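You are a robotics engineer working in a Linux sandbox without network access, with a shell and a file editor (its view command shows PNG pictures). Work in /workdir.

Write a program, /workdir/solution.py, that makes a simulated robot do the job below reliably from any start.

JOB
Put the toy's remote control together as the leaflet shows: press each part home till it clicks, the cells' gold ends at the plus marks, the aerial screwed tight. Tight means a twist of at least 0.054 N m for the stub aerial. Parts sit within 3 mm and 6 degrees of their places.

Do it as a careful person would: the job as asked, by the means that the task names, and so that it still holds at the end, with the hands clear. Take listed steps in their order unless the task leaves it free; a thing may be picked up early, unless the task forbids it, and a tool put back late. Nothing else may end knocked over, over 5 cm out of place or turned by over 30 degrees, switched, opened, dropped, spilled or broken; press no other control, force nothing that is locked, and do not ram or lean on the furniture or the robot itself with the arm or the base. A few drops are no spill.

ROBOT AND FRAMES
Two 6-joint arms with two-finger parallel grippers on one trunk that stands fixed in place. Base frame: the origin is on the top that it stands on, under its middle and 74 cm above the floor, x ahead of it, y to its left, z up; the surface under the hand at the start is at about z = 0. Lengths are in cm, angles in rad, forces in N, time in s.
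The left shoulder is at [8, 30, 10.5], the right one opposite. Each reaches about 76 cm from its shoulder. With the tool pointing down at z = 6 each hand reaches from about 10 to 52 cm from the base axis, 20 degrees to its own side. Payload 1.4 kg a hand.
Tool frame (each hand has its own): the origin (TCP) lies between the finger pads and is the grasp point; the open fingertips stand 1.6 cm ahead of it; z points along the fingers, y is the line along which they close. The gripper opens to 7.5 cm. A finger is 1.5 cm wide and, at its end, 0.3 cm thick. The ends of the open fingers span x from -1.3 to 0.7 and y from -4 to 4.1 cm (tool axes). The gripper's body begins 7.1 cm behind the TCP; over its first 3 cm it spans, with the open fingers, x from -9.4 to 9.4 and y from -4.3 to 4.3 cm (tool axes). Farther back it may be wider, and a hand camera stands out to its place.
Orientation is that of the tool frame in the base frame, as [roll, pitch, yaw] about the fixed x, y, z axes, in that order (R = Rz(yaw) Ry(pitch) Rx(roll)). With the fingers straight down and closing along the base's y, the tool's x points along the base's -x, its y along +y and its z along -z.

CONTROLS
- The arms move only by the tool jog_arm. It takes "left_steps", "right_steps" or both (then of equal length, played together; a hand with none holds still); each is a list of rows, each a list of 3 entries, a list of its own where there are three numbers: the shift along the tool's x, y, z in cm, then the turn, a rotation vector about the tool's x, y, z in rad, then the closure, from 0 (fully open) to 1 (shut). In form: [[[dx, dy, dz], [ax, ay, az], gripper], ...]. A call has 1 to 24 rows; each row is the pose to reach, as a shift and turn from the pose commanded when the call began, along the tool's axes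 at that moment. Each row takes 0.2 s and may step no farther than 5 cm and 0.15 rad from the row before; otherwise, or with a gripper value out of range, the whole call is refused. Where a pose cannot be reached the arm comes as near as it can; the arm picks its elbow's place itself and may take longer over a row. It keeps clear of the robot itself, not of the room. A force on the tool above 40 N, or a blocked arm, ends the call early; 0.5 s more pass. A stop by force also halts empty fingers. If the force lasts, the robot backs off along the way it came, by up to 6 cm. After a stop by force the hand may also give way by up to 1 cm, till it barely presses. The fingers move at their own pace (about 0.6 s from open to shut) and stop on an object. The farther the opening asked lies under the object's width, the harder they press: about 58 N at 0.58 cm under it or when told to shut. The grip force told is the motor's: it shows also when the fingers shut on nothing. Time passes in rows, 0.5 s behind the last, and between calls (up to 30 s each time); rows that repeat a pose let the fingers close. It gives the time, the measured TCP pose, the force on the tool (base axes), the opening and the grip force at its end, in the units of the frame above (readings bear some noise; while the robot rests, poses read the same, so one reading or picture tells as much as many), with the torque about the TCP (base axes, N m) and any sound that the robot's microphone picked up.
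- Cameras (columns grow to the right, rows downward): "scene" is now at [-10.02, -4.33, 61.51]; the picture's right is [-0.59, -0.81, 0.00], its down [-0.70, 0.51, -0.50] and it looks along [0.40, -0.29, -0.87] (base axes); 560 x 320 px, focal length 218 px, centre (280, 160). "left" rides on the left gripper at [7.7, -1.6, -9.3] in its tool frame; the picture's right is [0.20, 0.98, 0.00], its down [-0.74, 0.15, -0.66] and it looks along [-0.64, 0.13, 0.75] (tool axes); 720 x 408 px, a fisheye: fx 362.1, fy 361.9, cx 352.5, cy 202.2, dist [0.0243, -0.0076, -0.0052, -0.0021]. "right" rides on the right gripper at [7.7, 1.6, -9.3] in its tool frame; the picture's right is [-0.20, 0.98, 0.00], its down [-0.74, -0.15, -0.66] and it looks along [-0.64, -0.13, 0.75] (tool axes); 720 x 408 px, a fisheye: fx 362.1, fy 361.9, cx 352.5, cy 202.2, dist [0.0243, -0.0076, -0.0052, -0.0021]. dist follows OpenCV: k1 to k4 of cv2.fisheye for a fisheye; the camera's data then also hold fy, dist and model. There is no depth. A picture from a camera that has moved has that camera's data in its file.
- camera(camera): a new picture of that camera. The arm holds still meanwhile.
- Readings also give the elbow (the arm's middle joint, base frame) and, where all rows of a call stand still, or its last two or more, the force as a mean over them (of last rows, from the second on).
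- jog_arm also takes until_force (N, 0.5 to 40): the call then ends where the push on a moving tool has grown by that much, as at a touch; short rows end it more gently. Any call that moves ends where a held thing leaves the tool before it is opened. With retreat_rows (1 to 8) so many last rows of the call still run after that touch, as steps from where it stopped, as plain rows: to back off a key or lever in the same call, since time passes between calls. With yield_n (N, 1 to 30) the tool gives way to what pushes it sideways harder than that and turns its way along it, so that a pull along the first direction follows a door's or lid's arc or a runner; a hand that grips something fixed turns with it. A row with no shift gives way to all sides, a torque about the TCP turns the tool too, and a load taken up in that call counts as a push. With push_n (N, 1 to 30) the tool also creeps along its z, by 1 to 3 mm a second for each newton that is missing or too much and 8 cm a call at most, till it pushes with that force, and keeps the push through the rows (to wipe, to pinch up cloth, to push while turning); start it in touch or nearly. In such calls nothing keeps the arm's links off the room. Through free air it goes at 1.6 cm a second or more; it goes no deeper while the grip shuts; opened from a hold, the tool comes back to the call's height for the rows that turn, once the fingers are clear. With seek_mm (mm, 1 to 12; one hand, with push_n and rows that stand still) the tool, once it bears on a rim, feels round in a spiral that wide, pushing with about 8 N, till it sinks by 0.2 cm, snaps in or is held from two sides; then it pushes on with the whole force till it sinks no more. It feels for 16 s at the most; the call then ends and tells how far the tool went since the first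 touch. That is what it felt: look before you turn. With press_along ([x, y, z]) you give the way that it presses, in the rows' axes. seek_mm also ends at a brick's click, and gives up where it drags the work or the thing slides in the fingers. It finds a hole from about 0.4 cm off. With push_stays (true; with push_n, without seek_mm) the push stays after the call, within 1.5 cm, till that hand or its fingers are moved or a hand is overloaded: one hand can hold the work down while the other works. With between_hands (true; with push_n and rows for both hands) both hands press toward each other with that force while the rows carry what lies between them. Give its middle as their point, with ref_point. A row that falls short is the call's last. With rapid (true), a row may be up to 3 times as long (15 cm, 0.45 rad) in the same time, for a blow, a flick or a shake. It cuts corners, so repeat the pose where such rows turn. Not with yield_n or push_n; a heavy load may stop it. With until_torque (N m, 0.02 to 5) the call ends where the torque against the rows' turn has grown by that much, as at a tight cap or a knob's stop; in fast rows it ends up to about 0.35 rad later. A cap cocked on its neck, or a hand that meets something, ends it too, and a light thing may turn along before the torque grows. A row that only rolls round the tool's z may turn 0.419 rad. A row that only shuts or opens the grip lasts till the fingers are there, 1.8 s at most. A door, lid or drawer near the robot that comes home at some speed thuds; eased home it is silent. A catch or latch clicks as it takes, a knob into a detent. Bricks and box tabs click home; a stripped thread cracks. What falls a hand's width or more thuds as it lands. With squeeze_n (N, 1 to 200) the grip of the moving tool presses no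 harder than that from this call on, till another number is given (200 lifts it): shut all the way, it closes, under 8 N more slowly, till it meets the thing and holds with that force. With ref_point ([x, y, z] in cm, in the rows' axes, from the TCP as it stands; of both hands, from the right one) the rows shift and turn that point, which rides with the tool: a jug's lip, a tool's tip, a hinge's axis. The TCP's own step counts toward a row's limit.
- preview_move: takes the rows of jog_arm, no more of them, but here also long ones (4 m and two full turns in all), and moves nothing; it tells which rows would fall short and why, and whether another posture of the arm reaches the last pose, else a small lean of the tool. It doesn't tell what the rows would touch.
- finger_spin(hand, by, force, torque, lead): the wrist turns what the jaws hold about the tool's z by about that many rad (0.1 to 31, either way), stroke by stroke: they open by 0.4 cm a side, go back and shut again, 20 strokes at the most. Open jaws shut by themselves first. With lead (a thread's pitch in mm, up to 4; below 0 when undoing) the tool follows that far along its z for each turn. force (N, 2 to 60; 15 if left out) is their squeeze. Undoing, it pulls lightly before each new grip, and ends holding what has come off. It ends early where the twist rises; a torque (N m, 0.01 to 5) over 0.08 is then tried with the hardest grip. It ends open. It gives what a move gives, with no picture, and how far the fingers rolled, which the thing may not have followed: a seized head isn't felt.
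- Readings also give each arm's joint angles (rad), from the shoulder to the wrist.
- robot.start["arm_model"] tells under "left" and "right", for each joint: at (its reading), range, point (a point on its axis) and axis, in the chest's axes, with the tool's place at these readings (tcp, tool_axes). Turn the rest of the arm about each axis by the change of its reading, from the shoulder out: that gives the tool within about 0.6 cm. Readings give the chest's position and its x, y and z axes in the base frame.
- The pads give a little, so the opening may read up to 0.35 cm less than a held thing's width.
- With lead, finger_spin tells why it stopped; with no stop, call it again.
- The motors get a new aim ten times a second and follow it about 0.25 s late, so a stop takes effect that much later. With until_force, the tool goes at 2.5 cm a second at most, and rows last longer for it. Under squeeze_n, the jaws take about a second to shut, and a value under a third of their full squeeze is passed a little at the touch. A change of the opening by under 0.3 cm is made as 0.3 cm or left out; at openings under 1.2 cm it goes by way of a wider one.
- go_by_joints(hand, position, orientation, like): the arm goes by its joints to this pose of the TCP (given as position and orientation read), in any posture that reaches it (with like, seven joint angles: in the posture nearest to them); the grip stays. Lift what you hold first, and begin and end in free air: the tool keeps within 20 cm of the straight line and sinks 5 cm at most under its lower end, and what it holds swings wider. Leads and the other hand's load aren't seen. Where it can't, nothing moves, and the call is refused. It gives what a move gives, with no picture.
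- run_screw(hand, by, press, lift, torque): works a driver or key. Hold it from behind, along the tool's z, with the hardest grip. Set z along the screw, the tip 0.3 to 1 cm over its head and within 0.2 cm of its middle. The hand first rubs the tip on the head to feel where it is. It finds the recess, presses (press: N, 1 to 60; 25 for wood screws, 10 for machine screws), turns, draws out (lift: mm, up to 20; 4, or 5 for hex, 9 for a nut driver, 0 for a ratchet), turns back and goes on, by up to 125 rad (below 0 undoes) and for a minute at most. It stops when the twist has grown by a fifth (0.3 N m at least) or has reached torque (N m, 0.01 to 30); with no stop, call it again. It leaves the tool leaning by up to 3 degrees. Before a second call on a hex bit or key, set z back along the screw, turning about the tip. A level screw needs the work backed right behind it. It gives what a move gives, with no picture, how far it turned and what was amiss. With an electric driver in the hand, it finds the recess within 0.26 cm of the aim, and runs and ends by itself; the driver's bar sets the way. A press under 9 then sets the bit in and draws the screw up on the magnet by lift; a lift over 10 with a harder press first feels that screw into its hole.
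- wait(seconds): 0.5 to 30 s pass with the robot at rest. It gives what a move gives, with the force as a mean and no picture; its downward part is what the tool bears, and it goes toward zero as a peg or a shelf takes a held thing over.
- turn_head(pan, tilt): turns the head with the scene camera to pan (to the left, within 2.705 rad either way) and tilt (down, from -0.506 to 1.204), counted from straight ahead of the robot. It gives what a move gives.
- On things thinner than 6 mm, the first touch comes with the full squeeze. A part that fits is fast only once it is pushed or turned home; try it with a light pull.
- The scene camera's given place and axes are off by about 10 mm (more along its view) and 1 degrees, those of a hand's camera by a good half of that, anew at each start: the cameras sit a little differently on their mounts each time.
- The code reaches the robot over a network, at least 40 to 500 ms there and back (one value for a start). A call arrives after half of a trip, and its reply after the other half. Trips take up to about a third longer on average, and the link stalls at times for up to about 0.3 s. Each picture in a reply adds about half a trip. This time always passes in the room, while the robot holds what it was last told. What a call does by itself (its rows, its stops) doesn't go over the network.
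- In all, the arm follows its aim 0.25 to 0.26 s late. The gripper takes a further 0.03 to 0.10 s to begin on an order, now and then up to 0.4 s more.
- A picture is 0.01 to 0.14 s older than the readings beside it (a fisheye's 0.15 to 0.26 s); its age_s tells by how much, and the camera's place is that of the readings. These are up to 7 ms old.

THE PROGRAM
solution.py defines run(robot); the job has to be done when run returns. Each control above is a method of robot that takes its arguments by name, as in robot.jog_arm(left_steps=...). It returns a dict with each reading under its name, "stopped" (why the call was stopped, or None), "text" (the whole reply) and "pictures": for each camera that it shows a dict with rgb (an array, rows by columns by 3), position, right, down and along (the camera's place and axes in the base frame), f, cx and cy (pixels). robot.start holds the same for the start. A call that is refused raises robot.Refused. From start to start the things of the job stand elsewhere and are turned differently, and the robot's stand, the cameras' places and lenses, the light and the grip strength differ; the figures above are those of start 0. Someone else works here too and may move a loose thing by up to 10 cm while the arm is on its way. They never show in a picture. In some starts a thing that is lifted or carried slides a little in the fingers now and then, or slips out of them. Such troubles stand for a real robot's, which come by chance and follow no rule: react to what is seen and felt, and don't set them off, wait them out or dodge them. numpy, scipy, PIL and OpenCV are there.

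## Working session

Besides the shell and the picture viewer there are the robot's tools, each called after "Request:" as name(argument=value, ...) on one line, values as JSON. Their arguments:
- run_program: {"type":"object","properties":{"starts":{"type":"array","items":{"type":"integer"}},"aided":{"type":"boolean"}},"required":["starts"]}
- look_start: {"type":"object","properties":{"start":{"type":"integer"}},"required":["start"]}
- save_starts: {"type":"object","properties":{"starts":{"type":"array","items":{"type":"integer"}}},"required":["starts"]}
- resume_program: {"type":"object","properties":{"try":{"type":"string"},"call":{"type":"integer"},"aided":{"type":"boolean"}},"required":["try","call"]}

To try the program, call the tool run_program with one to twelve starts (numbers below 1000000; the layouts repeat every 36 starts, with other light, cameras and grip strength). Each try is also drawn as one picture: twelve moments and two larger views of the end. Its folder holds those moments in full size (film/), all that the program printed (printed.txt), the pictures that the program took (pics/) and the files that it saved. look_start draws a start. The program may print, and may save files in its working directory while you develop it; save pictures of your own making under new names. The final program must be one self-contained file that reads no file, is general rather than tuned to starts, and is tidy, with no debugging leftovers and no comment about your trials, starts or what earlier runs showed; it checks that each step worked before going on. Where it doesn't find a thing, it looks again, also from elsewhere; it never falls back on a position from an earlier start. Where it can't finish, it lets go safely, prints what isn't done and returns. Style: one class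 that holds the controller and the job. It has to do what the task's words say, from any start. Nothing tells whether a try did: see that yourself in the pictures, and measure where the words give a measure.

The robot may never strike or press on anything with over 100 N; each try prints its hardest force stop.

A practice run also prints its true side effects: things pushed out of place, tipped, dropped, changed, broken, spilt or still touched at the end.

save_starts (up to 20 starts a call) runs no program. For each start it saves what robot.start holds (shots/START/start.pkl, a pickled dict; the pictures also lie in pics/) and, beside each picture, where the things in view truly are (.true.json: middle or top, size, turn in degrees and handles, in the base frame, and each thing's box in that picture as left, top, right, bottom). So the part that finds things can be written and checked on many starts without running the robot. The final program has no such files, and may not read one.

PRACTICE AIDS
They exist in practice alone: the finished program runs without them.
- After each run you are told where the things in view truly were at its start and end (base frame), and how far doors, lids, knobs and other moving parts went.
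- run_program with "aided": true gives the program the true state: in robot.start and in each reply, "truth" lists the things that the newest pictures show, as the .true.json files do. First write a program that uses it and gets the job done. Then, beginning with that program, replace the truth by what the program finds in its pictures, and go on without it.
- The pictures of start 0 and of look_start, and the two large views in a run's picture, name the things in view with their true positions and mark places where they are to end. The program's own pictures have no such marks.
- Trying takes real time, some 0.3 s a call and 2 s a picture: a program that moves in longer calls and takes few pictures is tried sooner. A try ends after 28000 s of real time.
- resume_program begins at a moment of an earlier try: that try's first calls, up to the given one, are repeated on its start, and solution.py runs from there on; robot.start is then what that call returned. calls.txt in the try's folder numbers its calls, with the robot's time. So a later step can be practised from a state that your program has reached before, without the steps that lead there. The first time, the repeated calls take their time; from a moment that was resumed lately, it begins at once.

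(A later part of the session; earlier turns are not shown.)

```bash
cd /workdir && cat src/a_geom.py src/b_parts.py
```

```text
"""Assembles the toy's remote control with two arms and their cameras.

Lengths are in cm and angles in rad. Poses are 4 x 4 matrices. Every part has a
solid model whose edges are fitted to the hand cameras' pictures; the part in the
fingers is steered to its seat by what one picture shows of both.
"""
from types import SimpleNamespace as Rec

import cv2
import numpy as np
from scipy.ndimage import distance_transform_edt
from scipy.sparse.csgraph import dijkstra
from scipy.spatial import ConvexHull
from scipy.spatial.transform import Rotation

PI = np.pi
EX, EY, EZ = np.eye(3)
DOWN = np.diag([-1.0, 1.0, -1.0])


# ---------------------------------------------------------------- rigid motions

def unit(v):
    v = np.asarray(v, float)
    return v / (np.linalg.norm(v, axis=-1, keepdims=True) + 1e-12)


def wrap(angle, period=2 * PI):
    return (angle + period / 2) % period - period / 2


def rotation(vector):
    return cv2.Rodrigues(np.asarray(vector, float))[0]


def rotvec(matrix):
    return Rotation.from_matrix(matrix).as_rotvec()


def pose(position=(0, 0, 0), turn=None):
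    T = np.eye(4)
    T[:3, 3] = position
    if turn is not None:
        T[:3, :3] = turn if np.ndim(turn) == 2 else rotation(turn)
    return T


def flat(x, y, z=0.0, yaw=0.0):
    return pose((x, y, z), yaw * EZ)


def inverse(T):
    return pose(-T[:3, :3].T @ T[:3, 3], T[:3, :3].T)


def carry(T, points):
    return np.asarray(points, float) @ T[:3, :3].T + T[:3, 3]


def nudge(T, twist):
    """T shifted and turned along its own axes."""
    return T @ pose(twist[:3], twist[3:])


def offset(A, B):
    """The twist that nudges A onto B."""
    D = inverse(A) @ B
    return np.r_[D[:3, 3], rotvec(D[:3, :3])]


def yaw_of(T):
    return np.arctan2(T[1, 0], T[0, 0])


def shifted(T, shift):
    return pose(shift) @ T


def withdrawn(tools, distance, back=False):
    """Tool poses lifted by that much, or drawn back along the fingers."""
    return tools @ pose(-distance * EZ) if back else shifted(tools, distance * EZ)


def outline(T, half):
    """The corners of a rectangle about T, seen from above."""
    corners = np.array([[1, 1, 0], [-1, 1, 0], [-1, -1, 0], [1, -1, 0]]) * [half[0], half[1], 0]
    return carry(T, corners)[:, :2]


# ---------------------------------------------------------------- solid models

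def loft(low, high, tag, curved=False):
    """The convex solid between two polygons that have as many corners."""
    low, high = np.asarray(low, float), np.asarray(high, float)
    corners = np.vstack([low, high])
    centre = corners.mean(0)
    low_next, high_next = np.roll(low, -1, 0), np.roll(high, -1, 0)
    caps = [np.cross(ring, np.roll(ring, -1, 0)).sum(0) for ring in (low, high)]
    normals = unit(np.vstack([np.cross(high_next - low, high - low_next)] + caps))
    anchors = np.vstack([(low + high + low_next + high_next) / 4, low.mean(0), high.mean(0)])
    normals *= np.sign(((anchors - centre) * normals).sum(1))[:, None]
    return Rec(low=low, high=high, low_next=low_next, high_next=high_next, tag=tag, curved=curved,
               normals=normals, reach=(normals * anchors).sum(1), centre=centre,
               radius=np.linalg.norm(corners - centre, axis=1).max())


def prism(polygon, z0, z1, tag):
    return loft([(x, y, z0) for x, y in polygon], [(x, y, z1) for x, y in polygon], tag)


def block(x, y, length, width, z0, z1, tag):
    return prism(outline(flat(x, y), (length / 2, width / 2)), z0, z1, tag)


def rod(x, y, radius, z0, z1, tag, top=None):
    count = 32 if radius > 0.4 else 14
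    angles = np.arange(count) * 2 * PI / count
    ring = np.c_[np.cos(angles), np.sin(angles), np.zeros(count)] * (1 + (PI / count) ** 2 / 3)
    return loft(ring * radius + (x, y, z0), ring * (top or radius) + (x, y, z1), tag, True)


def moved(T, solids):
    return [loft(carry(T, s.low), carry(T, s.high), s.tag, s.curved) for s in solids]


def corners_of(solids):
    return np.vstack([ring for s in solids for ring in (s.low, s.high)])


def bounds(solids):
    return corners_of(solids).min(0), corners_of(solids).max(0)


def cast(scene, rays):
    """Depth, surface tag, normal and body number at the first hit of each camera ray."""
    depth = np.full(len(rays), np.inf)
    tags = np.full(len(rays), TABLE)
    normals = np.zeros((len(rays), 3))
    bodies = np.full(len(rays), -1)
    for number, (solids, T) in enumerate(scene):
        eye = inverse(T)[:3, 3]
        local = rays @ T[:3, :3]
        for s in solids:
            towards = s.centre - eye
            near = np.flatnonzero(local @ towards > np.sqrt(max(towards @ towards - s.radius ** 2, 0)))
            if not len(near):
                continue
            slope = local[near] @ s.normals.T
            t = (s.reach - s.normals @ eye) / np.where(slope == 0, 1e-12, slope)
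            entering = np.where(slope < 0, t, -np.inf)
            t_in = entering.max(1)
            hit = (t_in < np.where(slope >= 0, t, np.inf).min(1)) & (t_in > 0) & (t_in < depth[near] - 1e-4)
            near = near[hit]
            depth[near], tags[near], bodies[near] = t_in[hit], s.tag, number
            normals[near] = s.normals[entering[hit].argmax(1)] @ T[:3, :3].T
    return depth, tags, normals, bodies


def edge_points(solids, eye, spacing):
    """Points, with their directions, on the edges of the solids that face the eye."""
    starts, ends = [], []
    for s in solids:
        front = s.normals @ eye > s.reach
        side, before = front[:-2], np.roll(front[:-2], 1)
        upright = side ^ before if s.curved else side | before
        for a, b, keep in ((s.low, s.low_next, side | front[-2]), (s.high, s.high_next, side | front[-1]),
                           (s.low, s.high, upright)):
            starts.append(a[keep])
            ends.append(b[keep])
    starts, spans = np.vstack(starts), np.vstack(ends) - np.vstack(starts)
    lengths = np.linalg.norm(spans, axis=1)
    total = np.r_[0, np.cumsum(lengths)]
    along = np.arange(spacing / 2, total[-1], spacing)
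    edge = np.searchsorted(total, along, side="right") - 1
    share = (along - total[edge]) / lengths[edge]
    return starts[edge] + share[:, None] * spans[edge], unit(spans[edge])


# ---------------------------------------------------------------- cameras

def project(lens, points):
    """Pixels of points given in the camera's frame."""
    radius = np.hypot(points[..., 0], points[..., 1]) + 1e-12
    if lens.dist is None:
        scale = 1 / np.maximum(points[..., 2], 1e-3)
    else:
        angle = np.arctan2(radius, points[..., 2])
        scale = angle * np.polyval(np.r_[lens.dist[::-1], 1], np.minimum(angle, 1.25) ** 2) / radius
    return points[..., :2] * scale[..., None] * lens.focal + lens.centre


def rays_of(lens, pixels):
    xy = (np.asarray(pixels, float) - lens.centre) / lens.focal
    if lens.dist is None:
        return unit(np.concatenate([xy, np.ones_like(xy[..., :1])], -1))
    radius = np.linalg.norm(xy, axis=-1, keepdims=True)
    angle = radius
    for _ in range(6):
        angle = radius / np.polyval(np.r_[lens.dist[::-1], 1], np.minimum(angle, 1.25) ** 2)
    return np.concatenate([unit(xy) * np.sin(angle), np.cos(angle)], -1)


def on_plane(lens, camera, pixels, height=0.0):
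    """Where the rays through the pixels meet a level plane."""
    rays = rays_of(lens, pixels) @ camera[:3, :3].T
    return camera[:3, 3] + rays * ((height - camera[2, 3]) / np.minimum(rays[..., 2:], -1e-3))


def in_frame(lens, pixels, margin=2):
    return ((pixels >= margin) & (pixels <= lens.size - 1 - margin)).all(-1)


def lens_of(picture):
    dist = np.array(picture["dist"], float) if picture.get("dist") is not None else None
    return Rec(focal=np.array([picture["f"], picture.get("fy") or picture["f"]], float), dist=dist,
               centre=np.array([picture["cx"], picture["cy"]], float), size=np.array(picture["rgb"].shape[1::-1]))


def camera_of(picture):
    axes = np.array([picture["right"], picture["down"], picture["along"]], float).T
    return pose(picture["position"], Rotation.from_matrix(axes).as_matrix())


def sample(image, pixels):
    pixels = np.asarray(pixels, np.float32)
    grid = pixels.reshape(-1, pixels.shape[-2], 2)
    found = cv2.remap(image, grid, None, cv2.INTER_LINEAR, borderMode=cv2.BORDER_REPLICATE)
    return found.reshape(pixels.shape[:-1] + image.shape[2:])



# ---------------------------------------------------------------- the parts

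TABLE, NAVY, PALE, DARK, RED, ORANGE, SKY, GREEN, GOLD, STEEL = range(10)

# Each colour against the table's: brightness, red over green, blue over green (as logs), spread of the hue.
TONES = [(TABLE, 0.05, 0.0, 0.0, 0.05), (TABLE, -0.3, 0.0, 0.0, 0.05), (TABLE, -0.65, -0.03, -0.02, 0.05),
         (NAVY, -0.6, 0.1, 0.54, 0.1), (NAVY, -1.0, -0.02, 0.48, 0.11), (NAVY, -1.55, -0.03, 0.62, 0.15),
         (PALE, 0.4, 0.33, 0.12, 0.07), (PALE, 0.0, 0.29, 0.1, 0.07), (PALE, -0.3, 0.26, 0.08, 0.06),
         (DARK, -0.85, 0.3, 0.13, 0.08), (DARK, -1.3, 0.17, 0.07, 0.1), (DARK, -1.9, 0.3, 0.0, 0.16),
         (RED, -0.55, 1.45, 0.0, 0.2), (RED, -0.9, 1.2, 0.02, 0.18),
         (ORANGE, -0.2, 0.96, -0.59, 0.15), (ORANGE, -0.8, 0.79, -0.46, 0.15), (ORANGE, -1.3, 0.8, -0.4, 0.15),
         (SKY, -0.13, -0.45, 0.49, 0.14), (SKY, -0.7, -0.6, 0.42, 0.14),
         (GREEN, -0.62, -0.6, -0.33, 0.1), (GREEN, -1.1, -0.62, -0.32, 0.1),
         (GREEN, -0.62, -0.27, -0.17, 0.07), (GREEN, -1.0, -0.33, -0.2, 0.07),
         (GOLD, -0.25, 0.47, -0.9, 0.2), (GOLD, -0.7, 0.25, -0.8, 0.2), (GOLD, 0.2, 0.45, -0.5, 0.12)]

BOARD_ROW, CELL_ROW, STUD = 1.15, -1.905, 6.86
RIM, CELL_RADIUS, REST_TOP = 1.15, 0.69, 0.6
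TIP, TIP_X, GIVE = 1.6, 0.16, 0.027


def disc(x, y, radius, z, tag=DARK):
    return rod(x, y, radius, z, z + 0.005, tag)


def case_solids():
    solids = [block(0, 0, 14.9, 6.1, 0, 0.25, NAVY), block(0, -0.74, 14, 0.24, 0, RIM, NAVY),
              rod(0, BOARD_ROW, 0.29, 0.25, 1.17, NAVY), rod(STUD, BOARD_ROW, 0.19, RIM, 3.38, PALE),
              rod(-STUD, BOARD_ROW, 0.2, RIM, 1.62, NAVY)]
    for side in (1, -1):
        solids += [block(side * 6.865, 0, 1.27, 6.2, 0, RIM, NAVY), block(0, side * 2.982, 12.46, 0.236, 0, RIM, NAVY),
                   rod(side * 5.62, BOARD_ROW, 0.4, 0.25, 1.17, NAVY), rod(side * 5.62, BOARD_ROW, 0.18, 1.17, 1.7, NAVY),
                   rod(side * STUD, CELL_ROW, 0.2, RIM, 1.62, NAVY),
                   block(side * 2.81, CELL_ROW, 3.04, 1.24, 0.25, 0.26, PALE)]
        for x in (1.0, 4.62):
            solids.append(block(side * x, CELL_ROW, 0.42, 2.0, 0.25, 0.63, NAVY))
            solids += [block(side * x, CELL_ROW + y, 0.42, 0.25, 0.25, RIM, NAVY) for y in (0.875, -0.875)]
    for x in (-5.61, 0, 5.61):
        tab = block(x, CELL_ROW, 0.54, 1.0, 0.25, 1.58, NAVY)
        solids += [tab, loft(tab.high, block(x, CELL_ROW, 0.08, 1.0, 0, 1.74, PALE).high, PALE)]
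    return solids


def board_solids():
    """The sides of the can and of the pins mirror the board, so only their tops show pale."""
    solids = [block(0, 0, 12.2, 2.9, 0, 0.16, GREEN), block(1.9, 0, 1.62, 1.79, 0.16, 1.07, GREEN),
              block(1.9, 0, 1.62, 1.79, 1.07, 1.08, PALE), rod(0, 0, 0.2, 0.16, 0.63, DARK)]
    for side in (1, -1):
        pins = [(-1.9, side * 0.7)] + [(side * 4.1 + x, y) for x in (0.5, -0.5) for y in (0.5, -0.5)]
        solids += [disc(side * 5.6, 0, 0.19, 0.16)] + [disc(x, y, 0.125, 0.7, PALE) for x, y in pins]
    return solids


def switch_solids(upper_face):
    """Bare metal looks pale or dark as the light falls; only a face that is turned up is always pale."""
    return [upper_face, block(0, 0, 2, 2, 0, 0.9, STEEL), rod(0, 0, 0.51, 0.9, 1.21, DARK, 0.23),
            rod(0, 0, 0.2, 1.21, 2.66, STEEL)]


def face_solids():
    solids = [block(0, 0, 15, 3.8, 0, 1.44, ORANGE), disc(6.83, 0, 0.27, 1.44)]
    solids += [disc(x, 0, 0.62, 1.44) for x in (-4.1, 0, 4.1)]
    for side in (1, -1):
        arrow = side * np.array([(1.51, 0), (1.02, 0.26), (1.02, -0.26)])
        solids += [prism(arrow + (4.1, 0), 1.44, 1.445, DARK), prism(arrow[:, ::-1] - (4.1, 0), 1.44, 1.445, DARK)]
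    return solids


def aerial_solids():
    return [rod(0, 0, 0.666, 0, 1.34, DARK), rod(0, 0, 0.666, 1.34, 1.89, DARK, 0.35), rod(0, 0, 0.317, 1.89, 6.48, DARK, 0.228),
            rod(0, 0, 0.224, 6.48, 6.58, RED, 0.324), rod(0, 0, 0.324, 6.58, 6.95, RED), rod(0, 0, 0.324, 6.95, 7.2, RED, 0.18)]


def cell_solids():
    return moved(pose(turn=PI / 2 * EY), [rod(0, 0, 0.68, -2.5, 0.86, GREEN), rod(0, 0, 0.695, 0.86, 2.5, GOLD)])


def finger_solids(opening):
    """Both fingers in the tool's frame; each ring is z, the far x, the inner y and the outer y."""
    rings = [(1.44, -0.4, -0.02, 0.275), (-1.21, -2.87, 0.08, 0.74), (-6.16, -6.7, 0.39, 2.8)]
    solids = []
    for side in (1, -1):
        loops = [[(x, side * (opening / 2 + y), z) for x, y in ((0.72, inner), (0.72, outer), (far, outer), (far, inner))]
                 for z, far, inner, outer in rings]
        solids += [loft(a, b, DARK) for a, b in zip(loops, loops[1:])]
    return solids


def kind(solids, colours, period=2 * PI, stand=0.0):
    """A kind of part; period is the turn about its z after which it looks the same (0: any), stand its z on the table."""
    low, high = bounds(solids)
    return Rec(solids=solids, colours=colours, period=period, stand=stand, low=low, high=high, middle=(low + high) / 2,
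               lift=max(4.5, high[2] + 1))


KINDS = {
    "case": kind(case_solids(), [NAVY, ORANGE]),
    "rest": kind([block(0, 0, 16, 12.4, REST_TOP - 0.02, REST_TOP, PALE)], [PALE], PI),
    "board": kind(board_solids(), [GREEN]),
    "switch": kind(switch_solids(block(0, 0, 2, 2, 0.9, 0.902, PALE)), [PALE], PI / 2),
    "button": kind([rod(0, 0, 0.815, 0, 0.54, RED), rod(0, 0, 0.58, 0.54, 1.58, RED),
                    rod(0, 0, 0.58, 1.58, 1.8, RED, 0.46)], [RED], 0),
    "module": kind([block(0, 0, 1.3, 2.6, 0, 0.87, SKY)], [SKY], PI),
    "face cover": kind(face_solids(), [ORANGE]),
    "knob": kind([rod(0, 0, 0.75, 0, 0.97, DARK), rod(0, 0, 0.75, 0.97, 1.17, STEEL, 0.61)], [DARK], 0),
    "aerial": kind(aerial_solids(), [DARK], 0),
    "cell": kind(cell_solids(), [GREEN, GOLD], stand=CELL_RADIUS),
    "battery cover": kind([block(0, 0, 15, 2.35, 0, 1.19, NAVY)], [NAVY], PI),
}
KINDS["case"].high[2] = 1.75
SURE = 1.05
LARGE = ["case", "rest", "face cover", "battery cover"]
SMALL = ["board", "aerial", "module", "button"] + 2 * ["cell", "lying switch", "knob"]


def new_thing(name):
    """A thing with its pose in the base frame, in_tool while a hand holds it and seated once it is put in the case.

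    It is fast when it is known to sit home, and stuck when a light pull did not free it. One that has tumbled may lie
    in any way; if it has been handled, even astray, on top of something else. Sightings of one group show it at one
    and the same spot, and trust rates the best of these.
    """
    return Rec(name=name, kind=KINDS[name], pose=None, trust=0.0, group=None, holder=None, in_tool=None, anchor=None,
               place=None, seated=None, fast=False, stuck=False, handled=False, tumbled=False, astray=False, pushes=0)


def upright(name):
    return name.replace("lying ", "").replace("propped ", "")


def reshape(thing, name, astray=False):
    thing.name, thing.kind, thing.astray = name, KINDS[name], astray


def grasp(x, tip, yaw, pitch=0.0):
    """The tool in a part's frame, with its fingertips at that x and height; at yaw 0 it closes along the part's y."""
    turn = rotation(yaw * EZ) @ rotation(pitch * EY) @ DOWN
    return pose((x, 0, tip + 0.45 * abs(np.sin(pitch))), turn) @ pose((-0.05, 0, -TIP))


def poke(yaw, pitch):
    """The tool with the lowest part of its fingertips at the origin."""
    return pose(turn=rotation(yaw * EZ) @ rotation(pitch * EY) @ DOWN) @ pose((0.5 * np.sign(pitch) - TIP_X, 0, -TIP))


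def grasps(width, spots, tip, yaws=(0, PI), pitches=(0, -0.2, 0.2, -0.4, 0.4, -0.6, 0.6), ground=0.0, spare=1.6):
    """Ways to hold a part; spots are x and cost, ground is the height of what lies under the open fingertips."""
    return [Rec(tool=grasp(x, tip, yaw, pitch), width=width, cost=cost + 3 * abs(pitch), ground=ground, spare=spare, feels=True)
            for x, cost in spots for yaw in yaws for pitch in pitches]


def slanted(hold, slant, opening):
    """A hold leant sideways, so that one fingertip stands that much higher than the other."""
    tips = pose(carry(hold.tool, (0.05, 0, TIP)))
    lift = max(0, hold.ground + 0.05 + 0.6 * abs(slant) - tips[2, 3])
    return shifted(tips @ pose(turn=slant / opening * np.cross(EZ, hold.tool[:3, 1])) @ inverse(tips) @ hold.tool, lift * EZ)


ROUND = np.arange(12) * PI / 6
GRASPS = {
    "case": grasps(6.2, [(0, 0), (2.5, 0.5), (-2.5, 0.5)], 0.3),
    "board": grasps(1.79, [(1.9, 0)], 0.4, ground=0.16, spare=0.75),
    "switch": grasps(2.0, [(0, 0)], 0.28, ROUND[::3]),
    "button": grasps(1.16, [(0, 0)], 0.9, ROUND),
    "module": grasps(2.6, [(0, 0)], 0.28),
    "face cover": grasps(3.8, [(0, 0)], 0.7),
    "knob": grasps(1.5, [(0, 0)], 0.3, ROUND),
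    "aerial": grasps(1.36, [(0, 0)], 0.5, ROUND, (0,)),
    "cell": grasps(1.38, [(0, 0), (1.2, 0.8), (-1.2, 0.8)], -0.2, ground=-CELL_RADIUS),
    "battery cover": grasps(2.35, [(-3, 0)], 0.8, (0,)) + grasps(2.35, [(3, 0)], 0.8, (PI,)),
}


def add_lying(name, roll, spot, width, tip, foot, leans, solids=None):
    """Adds the kind and the holds of a part that has rolled over about its x and lies on its side or is propped on its tip.

    It is held at the height spot of its own, with the fingertips that high over the table. Set down on the edge of its
    foot at one of the leans, it falls upright.
    """
    solids, rolled = solids or KINDS[upright(name)].solids, pose(turn=roll * EX)
    low, high = bounds(moved(rolled, solids))
    lying = shifted(rolled, (0, -(low[1] + high[1]) / 2, -low[2]))
    form = KINDS[name] = kind(moved(lying, solids), KINDS[upright(name)].colours)
    form.tipped = [pose(-foot * EY, lean * EX) @ pose(foot * EY) @ inverse(lying) for lean in leans]
    across = flat(0, carry(lying, spot * EZ)[1], 0, -PI / 2)
    GRASPS[name] = [Rec(tool=across @ grasp(0, tip, yaw, lean * np.cos(yaw)), width=width, ground=0.0,
                        cost=abs(lean - 0.6) / 2 + 9 * (lean > 0.6) * (lean - 0.6), spare=1.6, feels=tip < 0.4)
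                    for yaw in (0, PI) for lean in (0.7, 0.6, 0.5, 0.4, 0.2, 0, -0.2, -0.4, -0.6)]


SWITCH_ON_SIDE = switch_solids(block(0, 1.001, 2, 0.002, 0, 0.9, PALE))
add_lying("lying switch", PI / 2, 0.5, 2.0, 0.4, 1.0, (0.37, 0.55), SWITCH_ON_SIDE)
add_lying("propped switch", PI / 2 + 0.43, 0.5, 2.0, 0.4, 1.0, (0.37, 0.55), SWITCH_ON_SIDE)
add_lying("lying knob", PI / 2, 0.55, 1.5, 0.25, 0.75, (0.37, 0.55))
add_lying("lying button", PI / 2 + 0.22, 1.2, 1.16, 0.15, 0.815, (0.37, 0.55))
add_lying("lying aerial", PI / 2 + 0.06, 4.6, 0.53, 0.05, 0.666, (0.04,))

PUSHES = (8, 12, 17, 22, 27, 31)
GRIP, THREAD, TIGHT = 55, 8 * PI, 0.054


def place(name, x, y, z, rim, entered, spot=None, gap=0.0, pushes=PUSHES, free=False, tilt=0.0):
    """A part's place in the case.

    Beside its pins it comes to rest rim above it; below entered it is on them. It takes the pushes while it is held.
    Once it is let go, fingertips that are gap apart press it at spot; a part with no such spot does not click. Unless
    it is free, the fingers close across the case, leaning by tilt.
    """
    return Rec(name=name, pose=flat(x, y, z), rim=rim, entered=entered, pushes=pushes, free=free, tilt=tilt, gap=gap,
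               spot=None if spot is None else np.add((x, y, z), spot))


PLACES = [place("board", 0, BOARD_ROW, 1.2, 0.57, 0.35, (1.9, 0, 1.08)),
          *[place("switch", x, BOARD_ROW, 1.36, 0.54, 0.33, (0, 0, 0.9), 1.3) for x in (4.1, -4.1)],
          place("button", 0, BOARD_ROW, 1.36, 0.5, 0.25, pushes=(8,)),
          place("module", -1.9, BOARD_ROW, 1.36, 0.54, 0.33, (0, 0, 0.87), 1.3),
          place("face cover", 0, 1.18, 1.2, 2.2, 0.35, (-1.7, 0, 1.44), 1.3),
          *[place("knob", x, BOARD_ROW, 3.26, 0.8, 0.45, (0, 0, 1.17), free=True) for x in (4.1, -4.1)],
          place("aerial", STUD, BOARD_ROW, 3.0, 0.4, 0.2, pushes=(8,), free=True),
          *[place("cell", x, CELL_ROW, 1.36, 1.0, 0.78, (0, 0, 0.6), 0.7, (), tilt=0.15) for x in (2.81, -2.81)],
          place("battery cover", 0, -1.92, 1.2, 0.7, None, (0, 0, 1.19), pushes=())]
```

```bash
cd /workdir && cat src/c_vision.py src/d_arm.py
```

```text
# ---------------------------------------------------------------- finding parts in pictures

def pixel_grid(lens, step=1):
    return np.dstack(np.meshgrid(np.arange(0, lens.size[0], step), np.arange(0, lens.size[1], step)))


def table_colour(picture):
    """The colour of the table top before the robot, which serves as the white balance."""
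    lens = lens_of(picture)
    ground = on_plane(lens, camera_of(picture), pixel_grid(lens, 3))
    rgb = picture["rgb"][::3, ::3].astype(float) + 4
    near = (abs(ground[..., 0] - 25) < 18) & (abs(ground[..., 1]) < 38)
    rgb = rgb[near & (rgb[..., 1] > 1.15 * rgb[..., 0]) & (rgb[..., 1] > 45)]
    hues = np.log(rgb[:, [0, 2]] / rgb[:, 1:2])
    typical = np.median(hues, 0)
    for radius in (0.1, 0.06, 0.04):
        alike = np.linalg.norm(hues - typical, axis=1) < radius
        typical = np.median(hues[alike], 0) if alike.any() else typical
    return np.exp([typical[0], 0, typical[1]]) * np.percentile(rgb[:, 1], 60)


def develop(picture, white, camera):
    """A picture with each pixel's odds of showing each of the colours."""
    ratio = ((picture["rgb"] + 4.0) / white).astype(np.float32)
    logs = np.log(cv2.GaussianBlur(ratio, (0, 0), 0.6))
    light, red, blue = logs.mean(2), logs[..., 0] - logs[..., 1], logs[..., 2] - logs[..., 1]
    odds = np.zeros((STEEL + 1,) + light.shape, np.float32)
    for tag, l, r, b, spread in TONES:
        misfit = ((light - l) / 0.3) ** 2 + ((red - r) ** 2 + (blue - b) ** 2) / spread ** 2
        odds[tag] = np.maximum(odds[tag], (1 + misfit / 6) ** -4)
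    odds /= odds.sum(0) + 0.002
    odds[STEEL] = odds[PALE] + odds[DARK]
    return Rec(lens=lens_of(picture), camera=camera, odds=odds, image=np.sqrt(ratio), light=light,
               hidden=np.zeros(light.shape, bool))


def paint(shot, solids, T, grow=2):
    """The pixels that the solids cover; T places them in the camera's frame."""
    mask = np.zeros(shot.light.shape, np.uint8)
    for s in solids:
        points = carry(T, np.vstack([s.low, s.high, (s.low + s.high) / 2]))
        points = points[points[:, 2] > 0.5]
        if len(points) > 2:
            cv2.fillConvexPoly(mask, cv2.convexHull(project(shot.lens, points).round().astype(np.int32)), 1)
    return cv2.dilate(mask, np.ones((2 * grow + 1,) * 2, np.uint8)) > 0


def look_up(shot, pixels):
    """Rows and columns of the pixels, and whether anything can be seen there."""
    columns, rows = np.moveaxis(np.clip(pixels.round(), 0, shot.lens.size - 1).astype(int), -1, 0)
    return rows, columns, in_frame(shot.lens, pixels, 0) & ~shot.hidden[rows, columns]


def probes_of(solids, T, count, others=()):
    """Points on what shows of a body and on a rim around it, with their tags (-1: rim) and weights."""
    corners = carry(T, corners_of(solids))
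    ahead = unit(corners.mean(0))
    across = unit(np.cross(EY, ahead))
    axes = np.array([across, np.cross(ahead, across), ahead])
    seen = corners @ axes.T
    seen = np.clip(seen[:, :2] / np.maximum(seen[:, 2:], 1.0), -0.8, 0.8)
    step = np.sqrt(ConvexHull(seen).volume / count)
    grid = np.dstack(np.meshgrid(*[np.arange(a - 3 * step, b + 3 * step, step) for a, b in zip(seen.min(0), seen.max(0))]))
    rays = unit(np.dstack([grid, np.ones(grid.shape[:2])]).reshape(-1, 3) @ axes)
    depth, tags, _, bodies = cast([(solids, T)], rays)
    inside = (bodies == 0).reshape(grid.shape[:2])
    gap, nearest = distance_transform_edt(~inside, return_indices=True)
    depth = depth.reshape(inside.shape)[tuple(nearest)].ravel()
    keep = (gap.ravel() < 2.3) & (cast(others, rays)[0] > depth)
    keep |= not keep.any()
    tags = np.where(bodies == 0, tags, -1)[keep]
    weights = 1 / np.sqrt(np.bincount(tags + 1)[tags + 1] + 3)
    return Rec(points=carry(inverse(T), rays[keep] * depth[keep, None]), tags=tags, weights=weights / weights.sum())


def likeness(shot, probes, colours, poses, doubt=0.3):
    """How well the picture's colours agree with a body at each of the poses, from -1 to 1."""
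    points = probes.points @ poses[:, :3, :3].transpose(0, 2, 1) + poses[:, None, :3, 3]
    rows, columns, shown = look_up(shot, project(shot.lens, points))
    own = sum(shot.odds[colour, rows, columns] for colour in colours)
    agree = np.where(probes.tags < 0, 1 - own, shot.odds[probes.tags, rows, columns])
    weights = probes.weights * shown
    return ((2 * agree - 1) * weights).sum(1) / ((1 - doubt) * weights.sum(1) + doubt)


def search(shot, solids, colours, T, shifts, turns=(0.0,), count=200):
    """The best of the poses that the shifts (camera's axes) and the turns about its own z make of T."""
    found = []
    for turn in turns:
        turned = T @ flat(0, 0, 0, turn)
        poses = np.repeat(turned[None], len(shifts), 0)
        poses[:, :3, 3] += shifts
        scores = likeness(shot, probes_of(solids, turned, count), colours, poses)
        found.append((scores.max(), poses[scores.argmax()]))
    return max(found, key=lambda entry: entry[0])


def lattice(axes, reach, steps):
    """Shifts along the axes (columns), in so many steps to each side up to each reach."""
    ticks = [np.arange(-n, n + 1) * r / max(n, 1) for r, n in zip(reach, steps)]
    return np.stack(np.meshgrid(*ticks), -1).reshape(-1, 3) @ axes.T


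def visible_edges(shot, solids, T, others, spacing):
    """The body's edge points that show, with their pixels, normals and the tags on either side."""
    points, directions = edge_points(solids, inverse(T)[:3, 3], spacing)
    seen = carry(T, points)
    pixels = project(shot.lens, seen)
    normals = unit(project(shot.lens, seen + 0.01 * directions @ T[:3, :3].T) - pixels)[:, ::-1] * (1, -1)
    keep = in_frame(shot.lens, pixels, 3) & look_up(shot, pixels)[2]
    points, seen, pixels, normals = points[keep], seen[keep], pixels[keep], normals[keep]
    rays = [unit(seen)] + [rays_of(shot.lens, pixels + side * normals) for side in (-0.7, 0.7)]
    depth, tags, faces, bodies = [np.reshape(a, (3, len(points)) + a.shape[1:])
                                  for a in cast([(solids, T)] + list(others), np.vstack(rays))]
    depth = np.minimum(depth, 1e3)
    grazed = abs((faces[0] * rays[0]).sum(1)) < 0.2
    keep = depth[0] > np.linalg.norm(seen, axis=1) - np.where(grazed, 0.2, 0.03)
    keep &= (tags[1] != tags[2]) | ((faces[1] * faces[2]).sum(1) < 0.9) | (abs(depth[1] - depth[2]) > 0.3)
    keep &= (bodies[1:] == 0).any(0)
    tags = tags[1:, keep]
    contrast = (tags[0] != tags[1]) & ~((tags.max(0) == STEEL) & np.isin(tags.min(0), (PALE, DARK)))
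    return Rec(points=points[keep], pixels=pixels[keep], normals=normals[keep], tags=tags, contrast=contrast)


def match(shot, edges, span):
    """How far along its normal each edge lies in the picture, and how sure that is."""
    steps = np.arange(-span - 1.5, span + 1.51, 0.25)
    line = edges.pixels[:, None] + steps[:, None] * edges.normals[:, None]
    along = (edges.normals[:, ::-1] * (1, -1))[:, None]
    profile = sum(sample(shot.image, line + k * along) for k in (-1, 0, 1)) / 3
    slope = np.linalg.norm(profile[:, 4:] - profile[:, :-4], axis=2)
    slope = cv2.GaussianBlur(slope, (7, 1), 1.5, sigmaY=0.01)[:, 3:-3]
    steps, line = steps[6:-6], line[:, 6:-6]
    odds = []
    for side in (-1.6, 1.6):
        rows, columns, _ = look_up(shot, line + side * edges.normals[:, None])
        odds.append([shot.odds[tags[:, None], rows, columns] for tags in edges.tags])
    gains = [np.where(edges.contrast[:, None], odds[k][k] - odds[1 - k][k], 0.4 * odds[k][k]) for k in (0, 1)]
    colour = np.clip(np.maximum(*gains) + 0.3 * np.minimum(*gains), 0, 1)
    middle = slope[:, 1:-1]
    peak = (middle > slope[:, :-2]) & (middle >= slope[:, 2:]) & (middle > 0.015)
    sure = np.minimum(middle / 0.06, 1) * (0.15 + 0.85 * colour) * peak
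    best = (sure * np.sqrt(middle) * np.exp(-(steps / span) ** 2)).argmax(1)
    index = np.arange(len(best))
    before, at, after = slope[index, best], slope[index, best + 1], slope[index, best + 2]
    shift = steps[best] + 0.125 * (before - after) / np.minimum(before - 2 * at + after, -1e-9)
    return np.where(sure[index, best] > 0, shift, 0), sure[index, best]


def belief(T, sigmas, axes=None):
    """A pose with its information matrix; the sigmas are along the axes (columns), else along its own."""
    turn = np.kron(np.eye(2), np.eye(3) if axes is None else axes.T @ T[:3, :3])
    return Rec(pose=T, information=turn.T @ np.diag(1 / np.square(sigmas)) @ turn)


def edge_equations(lens, T, edges, targets):
    """The edges' distances from their targets and how these change as T is nudged."""
    seen = carry(T, edges.points)
    pixels = project(lens, seen)
    slopes = np.stack([((project(lens, seen + 1e-3 * axis) - pixels) * edges.normals).sum(1) * 1e3
                       for axis in T[:3, :3].T], 1)
    return ((pixels - targets) * edges.normals).sum(1), np.c_[slopes, np.cross(edges.points, slopes)]


def fit(views, T, prior, spans=(6, 4, 2.5, 1.5)):
    """Fits a body's pose in the camera's frame to its edges; each view is a shot, the solids and what else is there."""
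    for span in spans:
        matches = []
        for shot, solids, others in views:
            edges = visible_edges(shot, solids, T, others, np.linalg.norm(T[:3, 3]) * 2.5 / shot.lens.focal[0])
            if len(edges.points) >= 8:
                shift, sure = match(shot, edges, span)
                matches.append((shot.lens, edges, edges.pixels + shift[:, None] * edges.normals, sure))
        if not matches:
            return Rec(pose=T, information=np.zeros((6, 6)), quality=0.0, count=0)
        sure = np.concatenate([m[3] for m in matches])
        for _ in range(4):
            misses, slopes = map(np.concatenate, zip(*[edge_equations(m[0], T, m[1], m[2]) for m in matches]))
            weights = sure / (1 + (misses / (span / 3)) ** 2)
            weights *= min(1.0, 60 / (weights.sum() + 1e-9)) / 0.4 ** 2
            information = slopes.T @ (slopes * weights[:, None])
            pull = slopes.T @ (weights * misses) + prior.information @ offset(prior.pose, T)
            T = nudge(T, -np.linalg.solve(information + prior.information, pull))
    contrast = np.concatenate([m[1].contrast for m in matches])
    found = (abs(misses) < 1.0) & (sure > 0.25)
    return Rec(pose=T, information=information, quality=found[contrast].sum() / (contrast.sum() + 5), count=found.sum())


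def blobs(shot, colours, least):
    """The pixels of each patch of these colours."""
    mask = ((sum(shot.odds[colour] for colour in colours) > 0.5) & ~shot.hidden).astype(np.uint8)
    joined = cv2.morphologyEx(mask, cv2.MORPH_CLOSE, np.ones((3, 3), np.uint8))
    count, labels, stats, _ = cv2.connectedComponentsWithStats(joined)
    return [np.argwhere(labels == k)[:, ::-1] for k in range(1, count) if stats[k, cv2.CC_STAT_AREA] >= least]


# ---------------------------------------------------------------- the room

GROUND = np.dstack(np.meshgrid(np.arange(-40, 125), np.arange(-115, 100), [0], indexing="ij")).astype(float)


def box_solid(T, low, high):
    return moved(T, [block(*np.add(low, high)[:2] / 2, *np.subtract(high, low)[:2], low[2], high[2], DARK)])[0]


def ground_view(shot):
    """For each cell of the ground: 1 where the picture shows bare table, -1 where something else, 0 where nothing."""
    points = carry(inverse(shot.camera), GROUND)
    rows, columns, shown = look_up(shot, project(shot.lens, points))
    return (2 * shot.odds[TABLE, rows, columns] - 1) * (shown & (points[..., 2] > 1))


def table_frame(bare):
    """The middle of the table top, with x pointing away from the robot, and its half sizes."""
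    mask = cv2.morphologyEx((bare > 0.2).astype(np.uint8), cv2.MORPH_OPEN, np.ones((4, 4), np.uint8))
    _, labels, stats, _ = cv2.connectedComponentsWithStats(mask)
    areas = stats[:, cv2.CC_STAT_AREA]
    cells = GROUND[(mask > 0) & (areas[labels] > 60)][:, :2]
    middle, size, angle = cv2.minAreaRect(cells.astype(np.float32))
    yaw = wrap(np.radians(angle) + PI / 2 * (size[0] > size[1]), PI)
    return flat(*middle, 0, yaw), np.sort(size) / 2 + 0.5


def leaflet_frame(bare, ahead):
    """The middle of the leaflet's foot, with x pointing to its back: a straight edge 42 cm long with bare table around it."""
    offsets = np.dstack(np.meshgrid(np.arange(-28, 29), np.arange(-28, 29), [0], indexing="ij"))
    found = []
    for yaw in ahead + np.arange(-0.8, 0.8, 0.02):
        x, y, _ = np.moveaxis(offsets @ rotation(yaw * EZ), -1, 0)
        inside = np.clip(np.minimum(x, 21 - abs(y)), -1, 1)
        pattern = -inside * (abs(x) < 4) * (abs(y) < 25) - 0.2 * (x >= 4) * (x < 12) * (abs(y) < 18)
        scores = cv2.filter2D(bare, -1, pattern, borderType=cv2.BORDER_CONSTANT)
        found.append((scores.max(), flat(*GROUND.reshape(-1, 3)[scores.argmax()], yaw)))
    return max(found, key=lambda entry: entry[0])[1]


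# ---------------------------------------------------------------- the arms

HANDS = ("left", "right")
JOINTS = [0, 1, 3, 4, 5, 6]
AXES = np.array([EZ, EY, EY, EY, -EX, -EZ])
STIFFNESS = np.array([8000, 8000, 8000, 1000, 1000, 1000])  # N cm per rad
OFFSETS = np.array([0.011, 0.009, 0.011, 0.052, 0.033, 0.04])  # how far the joints' readings tend to be off


def turns_about(axis, angles):
    cross = np.cross(np.eye(3), axis)
    angles = np.asarray(angles, float)[..., None, None]
    return np.eye(3) + np.sin(angles) * cross + (1 - np.cos(angles)) * cross @ cross


def link_motions(points, axes, changes):
    """How each link moves when the joints turn by the changes; any leading axes are kept."""
    motions, total = [], np.eye(4)
    for point, axis, angles in zip(points, axes, np.moveaxis(changes, -1, 0)):
        step = np.zeros(np.shape(angles) + (4, 4))
        step[..., :3, :3] = turns_about(axis, angles)
        step[..., :3, 3] = point - step[..., :3, :3] @ point
        step[..., 3, 3] = 1
        total = total @ step
        motions.append(total)
    return np.stack(motions, -3)


def arm_of(model, chest):
    """An arm's geometry, taken at the posture in which it points ahead with the tool straight down."""
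    at = np.array(model["at"])[JOINTS]
    ranges = np.array(model["range"])[JOINTS]
    home = np.array([0, at[1], at[2], PI - at[1] - at[2], PI / 2, 0])
    points = np.array(model["point"])[JOINTS] + chest
    motions = link_motions(points, unit(np.array(model["axis"])[JOINTS]), home - at)
    points = np.array([carry(motion, point) for motion, point in zip(motions, points)])
    tool = pose(carry(motions[5], np.array(model["tcp"]) + chest), DOWN)
    points[:, 1] = tool[1, 3] = points[0, 1]
    points[4] = points[5] = points[5, 0], points[0, 1], points[4, 2]
    shoulder, elbow, wrist, centre = points[1:5]
    corner = elbow + 6 * rotation(-1.33 * EY) @ unit(wrist - elbow)
    balls = [(0, shoulder - 1.5 * EZ, 4.5)]
    balls += [(1, shoulder + share * (elbow - shoulder), radius)
              for share, radius in ((0.07, 4.1), (0.2, 3.4), (0.35, 3.4), (0.5, 3.4), (0.65, 3.6), (0.8, 4.0), (1, 5.0))]
    balls += [(2, corner + share * (wrist - corner), 4.2) for share in (0, 0.2, 0.4, 0.6, 0.8)]
    balls += [(3, wrist, 4.2), (3, centre + 5 * EX, 4.0), (4, centre, 4.0)]
    links, centres, radii = map(np.array, zip(*balls))
    arm = Rec(home=home, points=points, tool=tool, low=ranges[:, 0], high=ranges[:, 1],
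              links=links, centres=centres, radii=radii, bias=np.zeros(6), shift=np.zeros(3))
    errors = np.diag(np.r_[OFFSETS, 0.15, 0.15, 0.2])
    errors[6:, :6] = -jacobian(arm, home, tool[:3, 3])[:3] * OFFSETS
    arm.prior = arm.spread = errors @ errors.T
    return arm


def correct(arm, step):
    """Adds to an arm's errors: the offsets of its joints and a shift of the whole, which about cancel at home."""
    arm.bias, arm.shift = arm.bias + step[:6], arm.shift + step[6:]
    arm.points, arm.centres, arm.tool = arm.points + step[6:], arm.centres + step[6:], shifted(arm.tool, step[6:])


def forward(arm, joints):
    return link_motions(arm.points, AXES, joints - arm.home)[..., 5, :, :] @ arm.tool


def backward(arm, tools):
    """The joint angles that give the tool poses, elbow up; NaN where they are too far."""
    base, shoulder, elbow, wrist, centre = arm.points[:5]
    spot = tools[..., :3, :3] @ carry(inverse(arm.tool), centre) + tools[..., :3, 3] - base
    yaw = np.arctan2(spot[..., 1], spot[..., 0])
    M = turns_about(EZ, -yaw) @ tools[..., :3, :3] @ DOWN
    pitch = np.arctan2(M[..., 0, 2], M[..., 2, 2])
    lean, roll = np.arcsin(np.clip(M[..., 1, 2], -1, 1)), -np.arctan2(M[..., 1, 0], M[..., 1, 1])
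    upper, fore, last, start = [v[2] + 1j * v[0] for v in (elbow - shoulder, wrist - elbow, centre - wrist, shoulder - base)]
    goal = spot[..., 2] + 1j * np.hypot(spot[..., 0], spot[..., 1]) - start - last * np.exp(1j * pitch)
    cosine = (abs(goal) ** 2 - abs(upper) ** 2 - abs(fore) ** 2) / (2 * abs(upper * fore))
    bend = np.where(abs(cosine) <= 1, np.arccos(np.clip(cosine, -1, 1)), np.nan) - np.angle(fore / upper)
    with np.errstate(invalid="ignore"):
        swing = np.angle(goal / (upper + fore * np.exp(1j * bend)))
    return arm.home + np.stack([yaw, swing, bend, wrap(pitch - swing - bend), lean, roll], -1)


def leeway(arm, joints):
    """How far true joint angles stay inside the joints' ranges."""
    read = joints - arm.bias
    return np.nan_to_num(np.minimum(read - arm.low, arm.high - read).min(-1), nan=-1.0)


def jacobian(arm, joints, point):
    """Shift of a point that rides with the tool and turn of the tool, in the base's axes, for each joint."""
    motions = link_motions(arm.points, AXES, joints - arm.home)
    axes = np.einsum("kij,kj->ki", motions[:, :3, :3], AXES)
    pivots = np.einsum("kij,kj->ki", motions[:, :3, :3], arm.points) + motions[:, :3, 3]
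    return np.c_[np.cross(axes, point - pivots), axes].T


def sensitivity(arm, joints, point):
    """The same for each of the arm's errors."""
    return np.c_[jacobian(arm, joints, point), np.eye(6, 3)]


def tool_of(reading, hand):
    return pose(reading[hand + "_position"], Rotation.from_euler("xyz", reading[hand + "_orientation"]).as_matrix())


def hand_balls(hand, opening):
    """Balls (centre and radius, in the tool's frame) around the gripper and its camera, and along the fingers."""
    side = 1 if hand == "right" else -1
    body = [(-4.4, 0, -13, 3.8), (7.9, 1.6 * side, -9.6, 2.0), (4.6, side, -11, 1.5), (1.5, 0.5 * side, -11.5, 1.8)]
    body += [(x, y, -9, 2.6) for x in (-7, -4.2, -1.4) for y in (-2.4, 2.4)]
    fingers = []
    for y in (1, -1):
        body += [(x, y * (opening / 2 + 1.3), -5.8, 1.6) for x in (-5.6, -3.2, -0.6)]
        for z, radius in ((1.45, 0.15), (1.0, 0.2), (0.4, 0.25), (-0.3, 0.3), (-1.2, 0.4), (-2.3, 0.6), (-3.7, 0.9)):
            far = -0.4 - 0.9 * (TIP - z)
            fingers += [(x, y * (opening / 2 + radius), z, radius) for x in np.linspace(far + radius, 0.72 - radius, 4)]
    return np.array(body), np.array(fingers)


def arm_balls(arm, joints):
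    motions = link_motions(arm.points, AXES, joints - arm.home)
    links = motions[..., arm.links, :, :]
    return (links[..., :3, :3] @ arm.centres[..., None])[..., 0] + links[..., :3, 3], motions[..., 5, :, :] @ arm.tool


def carry_all(poses, points):
    return points @ np.swapaxes(poses[..., :3, :3], -1, -2) + poses[..., None, :3, 3]


def box_gaps(boxes, points):
    """The distance of each point from the nearest of the boxes (pose, low corner, high corner)."""
    gaps = np.full(points.shape[:-1], np.inf)
    for T, low, high in boxes:
        beyond = abs(carry(inverse(T), points) - np.add(high, low) / 2) - np.subtract(high, low) / 2
        gaps = np.minimum(gaps, np.linalg.norm(np.maximum(beyond, 0), axis=-1) + np.minimum(beyond.max(-1), 0))
    return gaps


def column(T, low, high):
    """A box drawn out upward and downward, for gaps as seen from above."""
    return flat(*T[:2, 3], 0, yaw_of(T)), (*low[:2], -99), (*high[:2], 99)


def ball_gaps(centres, radii, others, other_radii):
    return (np.linalg.norm(centres[..., :, None, :] - others[..., None, :, :], axis=-1)
            - radii[:, None] - other_radii).min((-1, -2))


def glide(start, goal, count):
    """Poses on the straight way between two poses, the first one left out."""
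    turn = rotvec(goal[:3, :3] @ start[:3, :3].T)
    return np.array([pose(start[:3, 3] + share * (goal[:3, 3] - start[:3, 3]), rotation(share * turn) @ start[:3, :3])
                     for share in np.arange(1, count + 1) / count])


def within_reach(arm, tool):
    """The tool leant outward about its fingertips, as little as the wrist needs."""
    tips = pose(carry(tool, TIP * EZ))
    axis = unit(np.cross(tips[:3, 3] - arm.points[0], EZ))
    tools = np.array([tips @ pose(turn=lean * axis) @ inverse(tips) @ tool for lean in np.arange(0, 0.45, 0.05)])
    return tools[np.argmax(leeway(arm, backward(arm, tools)) > 0.02)]


def paced(poses, stride):
    """Rows along a dense path that keep within a row's limits and begin and end gently."""
    steps = np.array([offset(a, b) for a, b in zip(poses, poses[1:])])
    effort = np.maximum(np.linalg.norm(steps[:, :3], axis=1) / stride, np.linalg.norm(steps[:, 3:], axis=1) / 0.13)
    total = np.r_[0, np.cumsum(effort + 1e-9)]
    count = int(np.ceil(total[-1] + min(total[-1], 1.5)))
    pace = np.minimum(1, (np.minimum(np.arange(count), np.arange(count)[::-1]) + 1) / 2.5)
    rows = []
    for along in np.cumsum(pace) / pace.sum() * total[-1]:
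        k = min(np.searchsorted(total, along) - 1, len(steps) - 1)
        rows.append(nudge(poses[k], steps[k] * (along - total[k]) / (total[k + 1] - total[k])))
    return rows


def solve_errors(arms, sightings):
    """Fits both arms' errors and their spread to the sightings of parts that lie flat."""
    groups = sorted({s.group for s in sightings})
    size, blocks = 18 + 3 * len(groups), {hand: slice(9 * k, 9 * k + 9) for k, hand in enumerate(HANDS)}
    lying = {}
    for _ in range(3):
        H, pull = 1e-3 * np.eye(size), np.zeros(size)
        for hand, block in blocks.items():
            H[block, block] = np.linalg.inv(arms[hand].prior)
            pull[block] = H[block, block] @ np.r_[arms[hand].bias, arms[hand].shift]
        for s in reversed(sightings):
            joints = s.joints + arms[s.hand].bias
            seen = forward(arms[s.hand], joints) @ s.in_tool
            rest = lying.setdefault(s.group, flat(*seen[:2, 3], s.height, yaw_of(seen)))
            miss = offset(rest, seen)
            J = np.zeros((6, size))
            J[:, blocks[s.hand]] = np.kron(np.eye(2), rest[:3, :3].T) @ sensitivity(arms[s.hand], joints, seen[:3, 3])
            J[[0, 1, 5], 18 + 3 * groups.index(s.group) + np.arange(3)] = -1
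            weight = s.information / (1 + miss @ s.information @ miss / 30)
            H += J.T @ weight @ J
            pull += J.T @ weight @ miss
        spread = np.linalg.inv(H)
        step = -spread @ pull
        for hand, block in blocks.items():
            correct(arms[hand], step[block])
            arms[hand].spread = spread[block, block]
        for group, (x, y, yaw) in zip(groups, step[18:].reshape(-1, 3)):
            lying[group] = lying[group] @ flat(x, y, 0, yaw)
```

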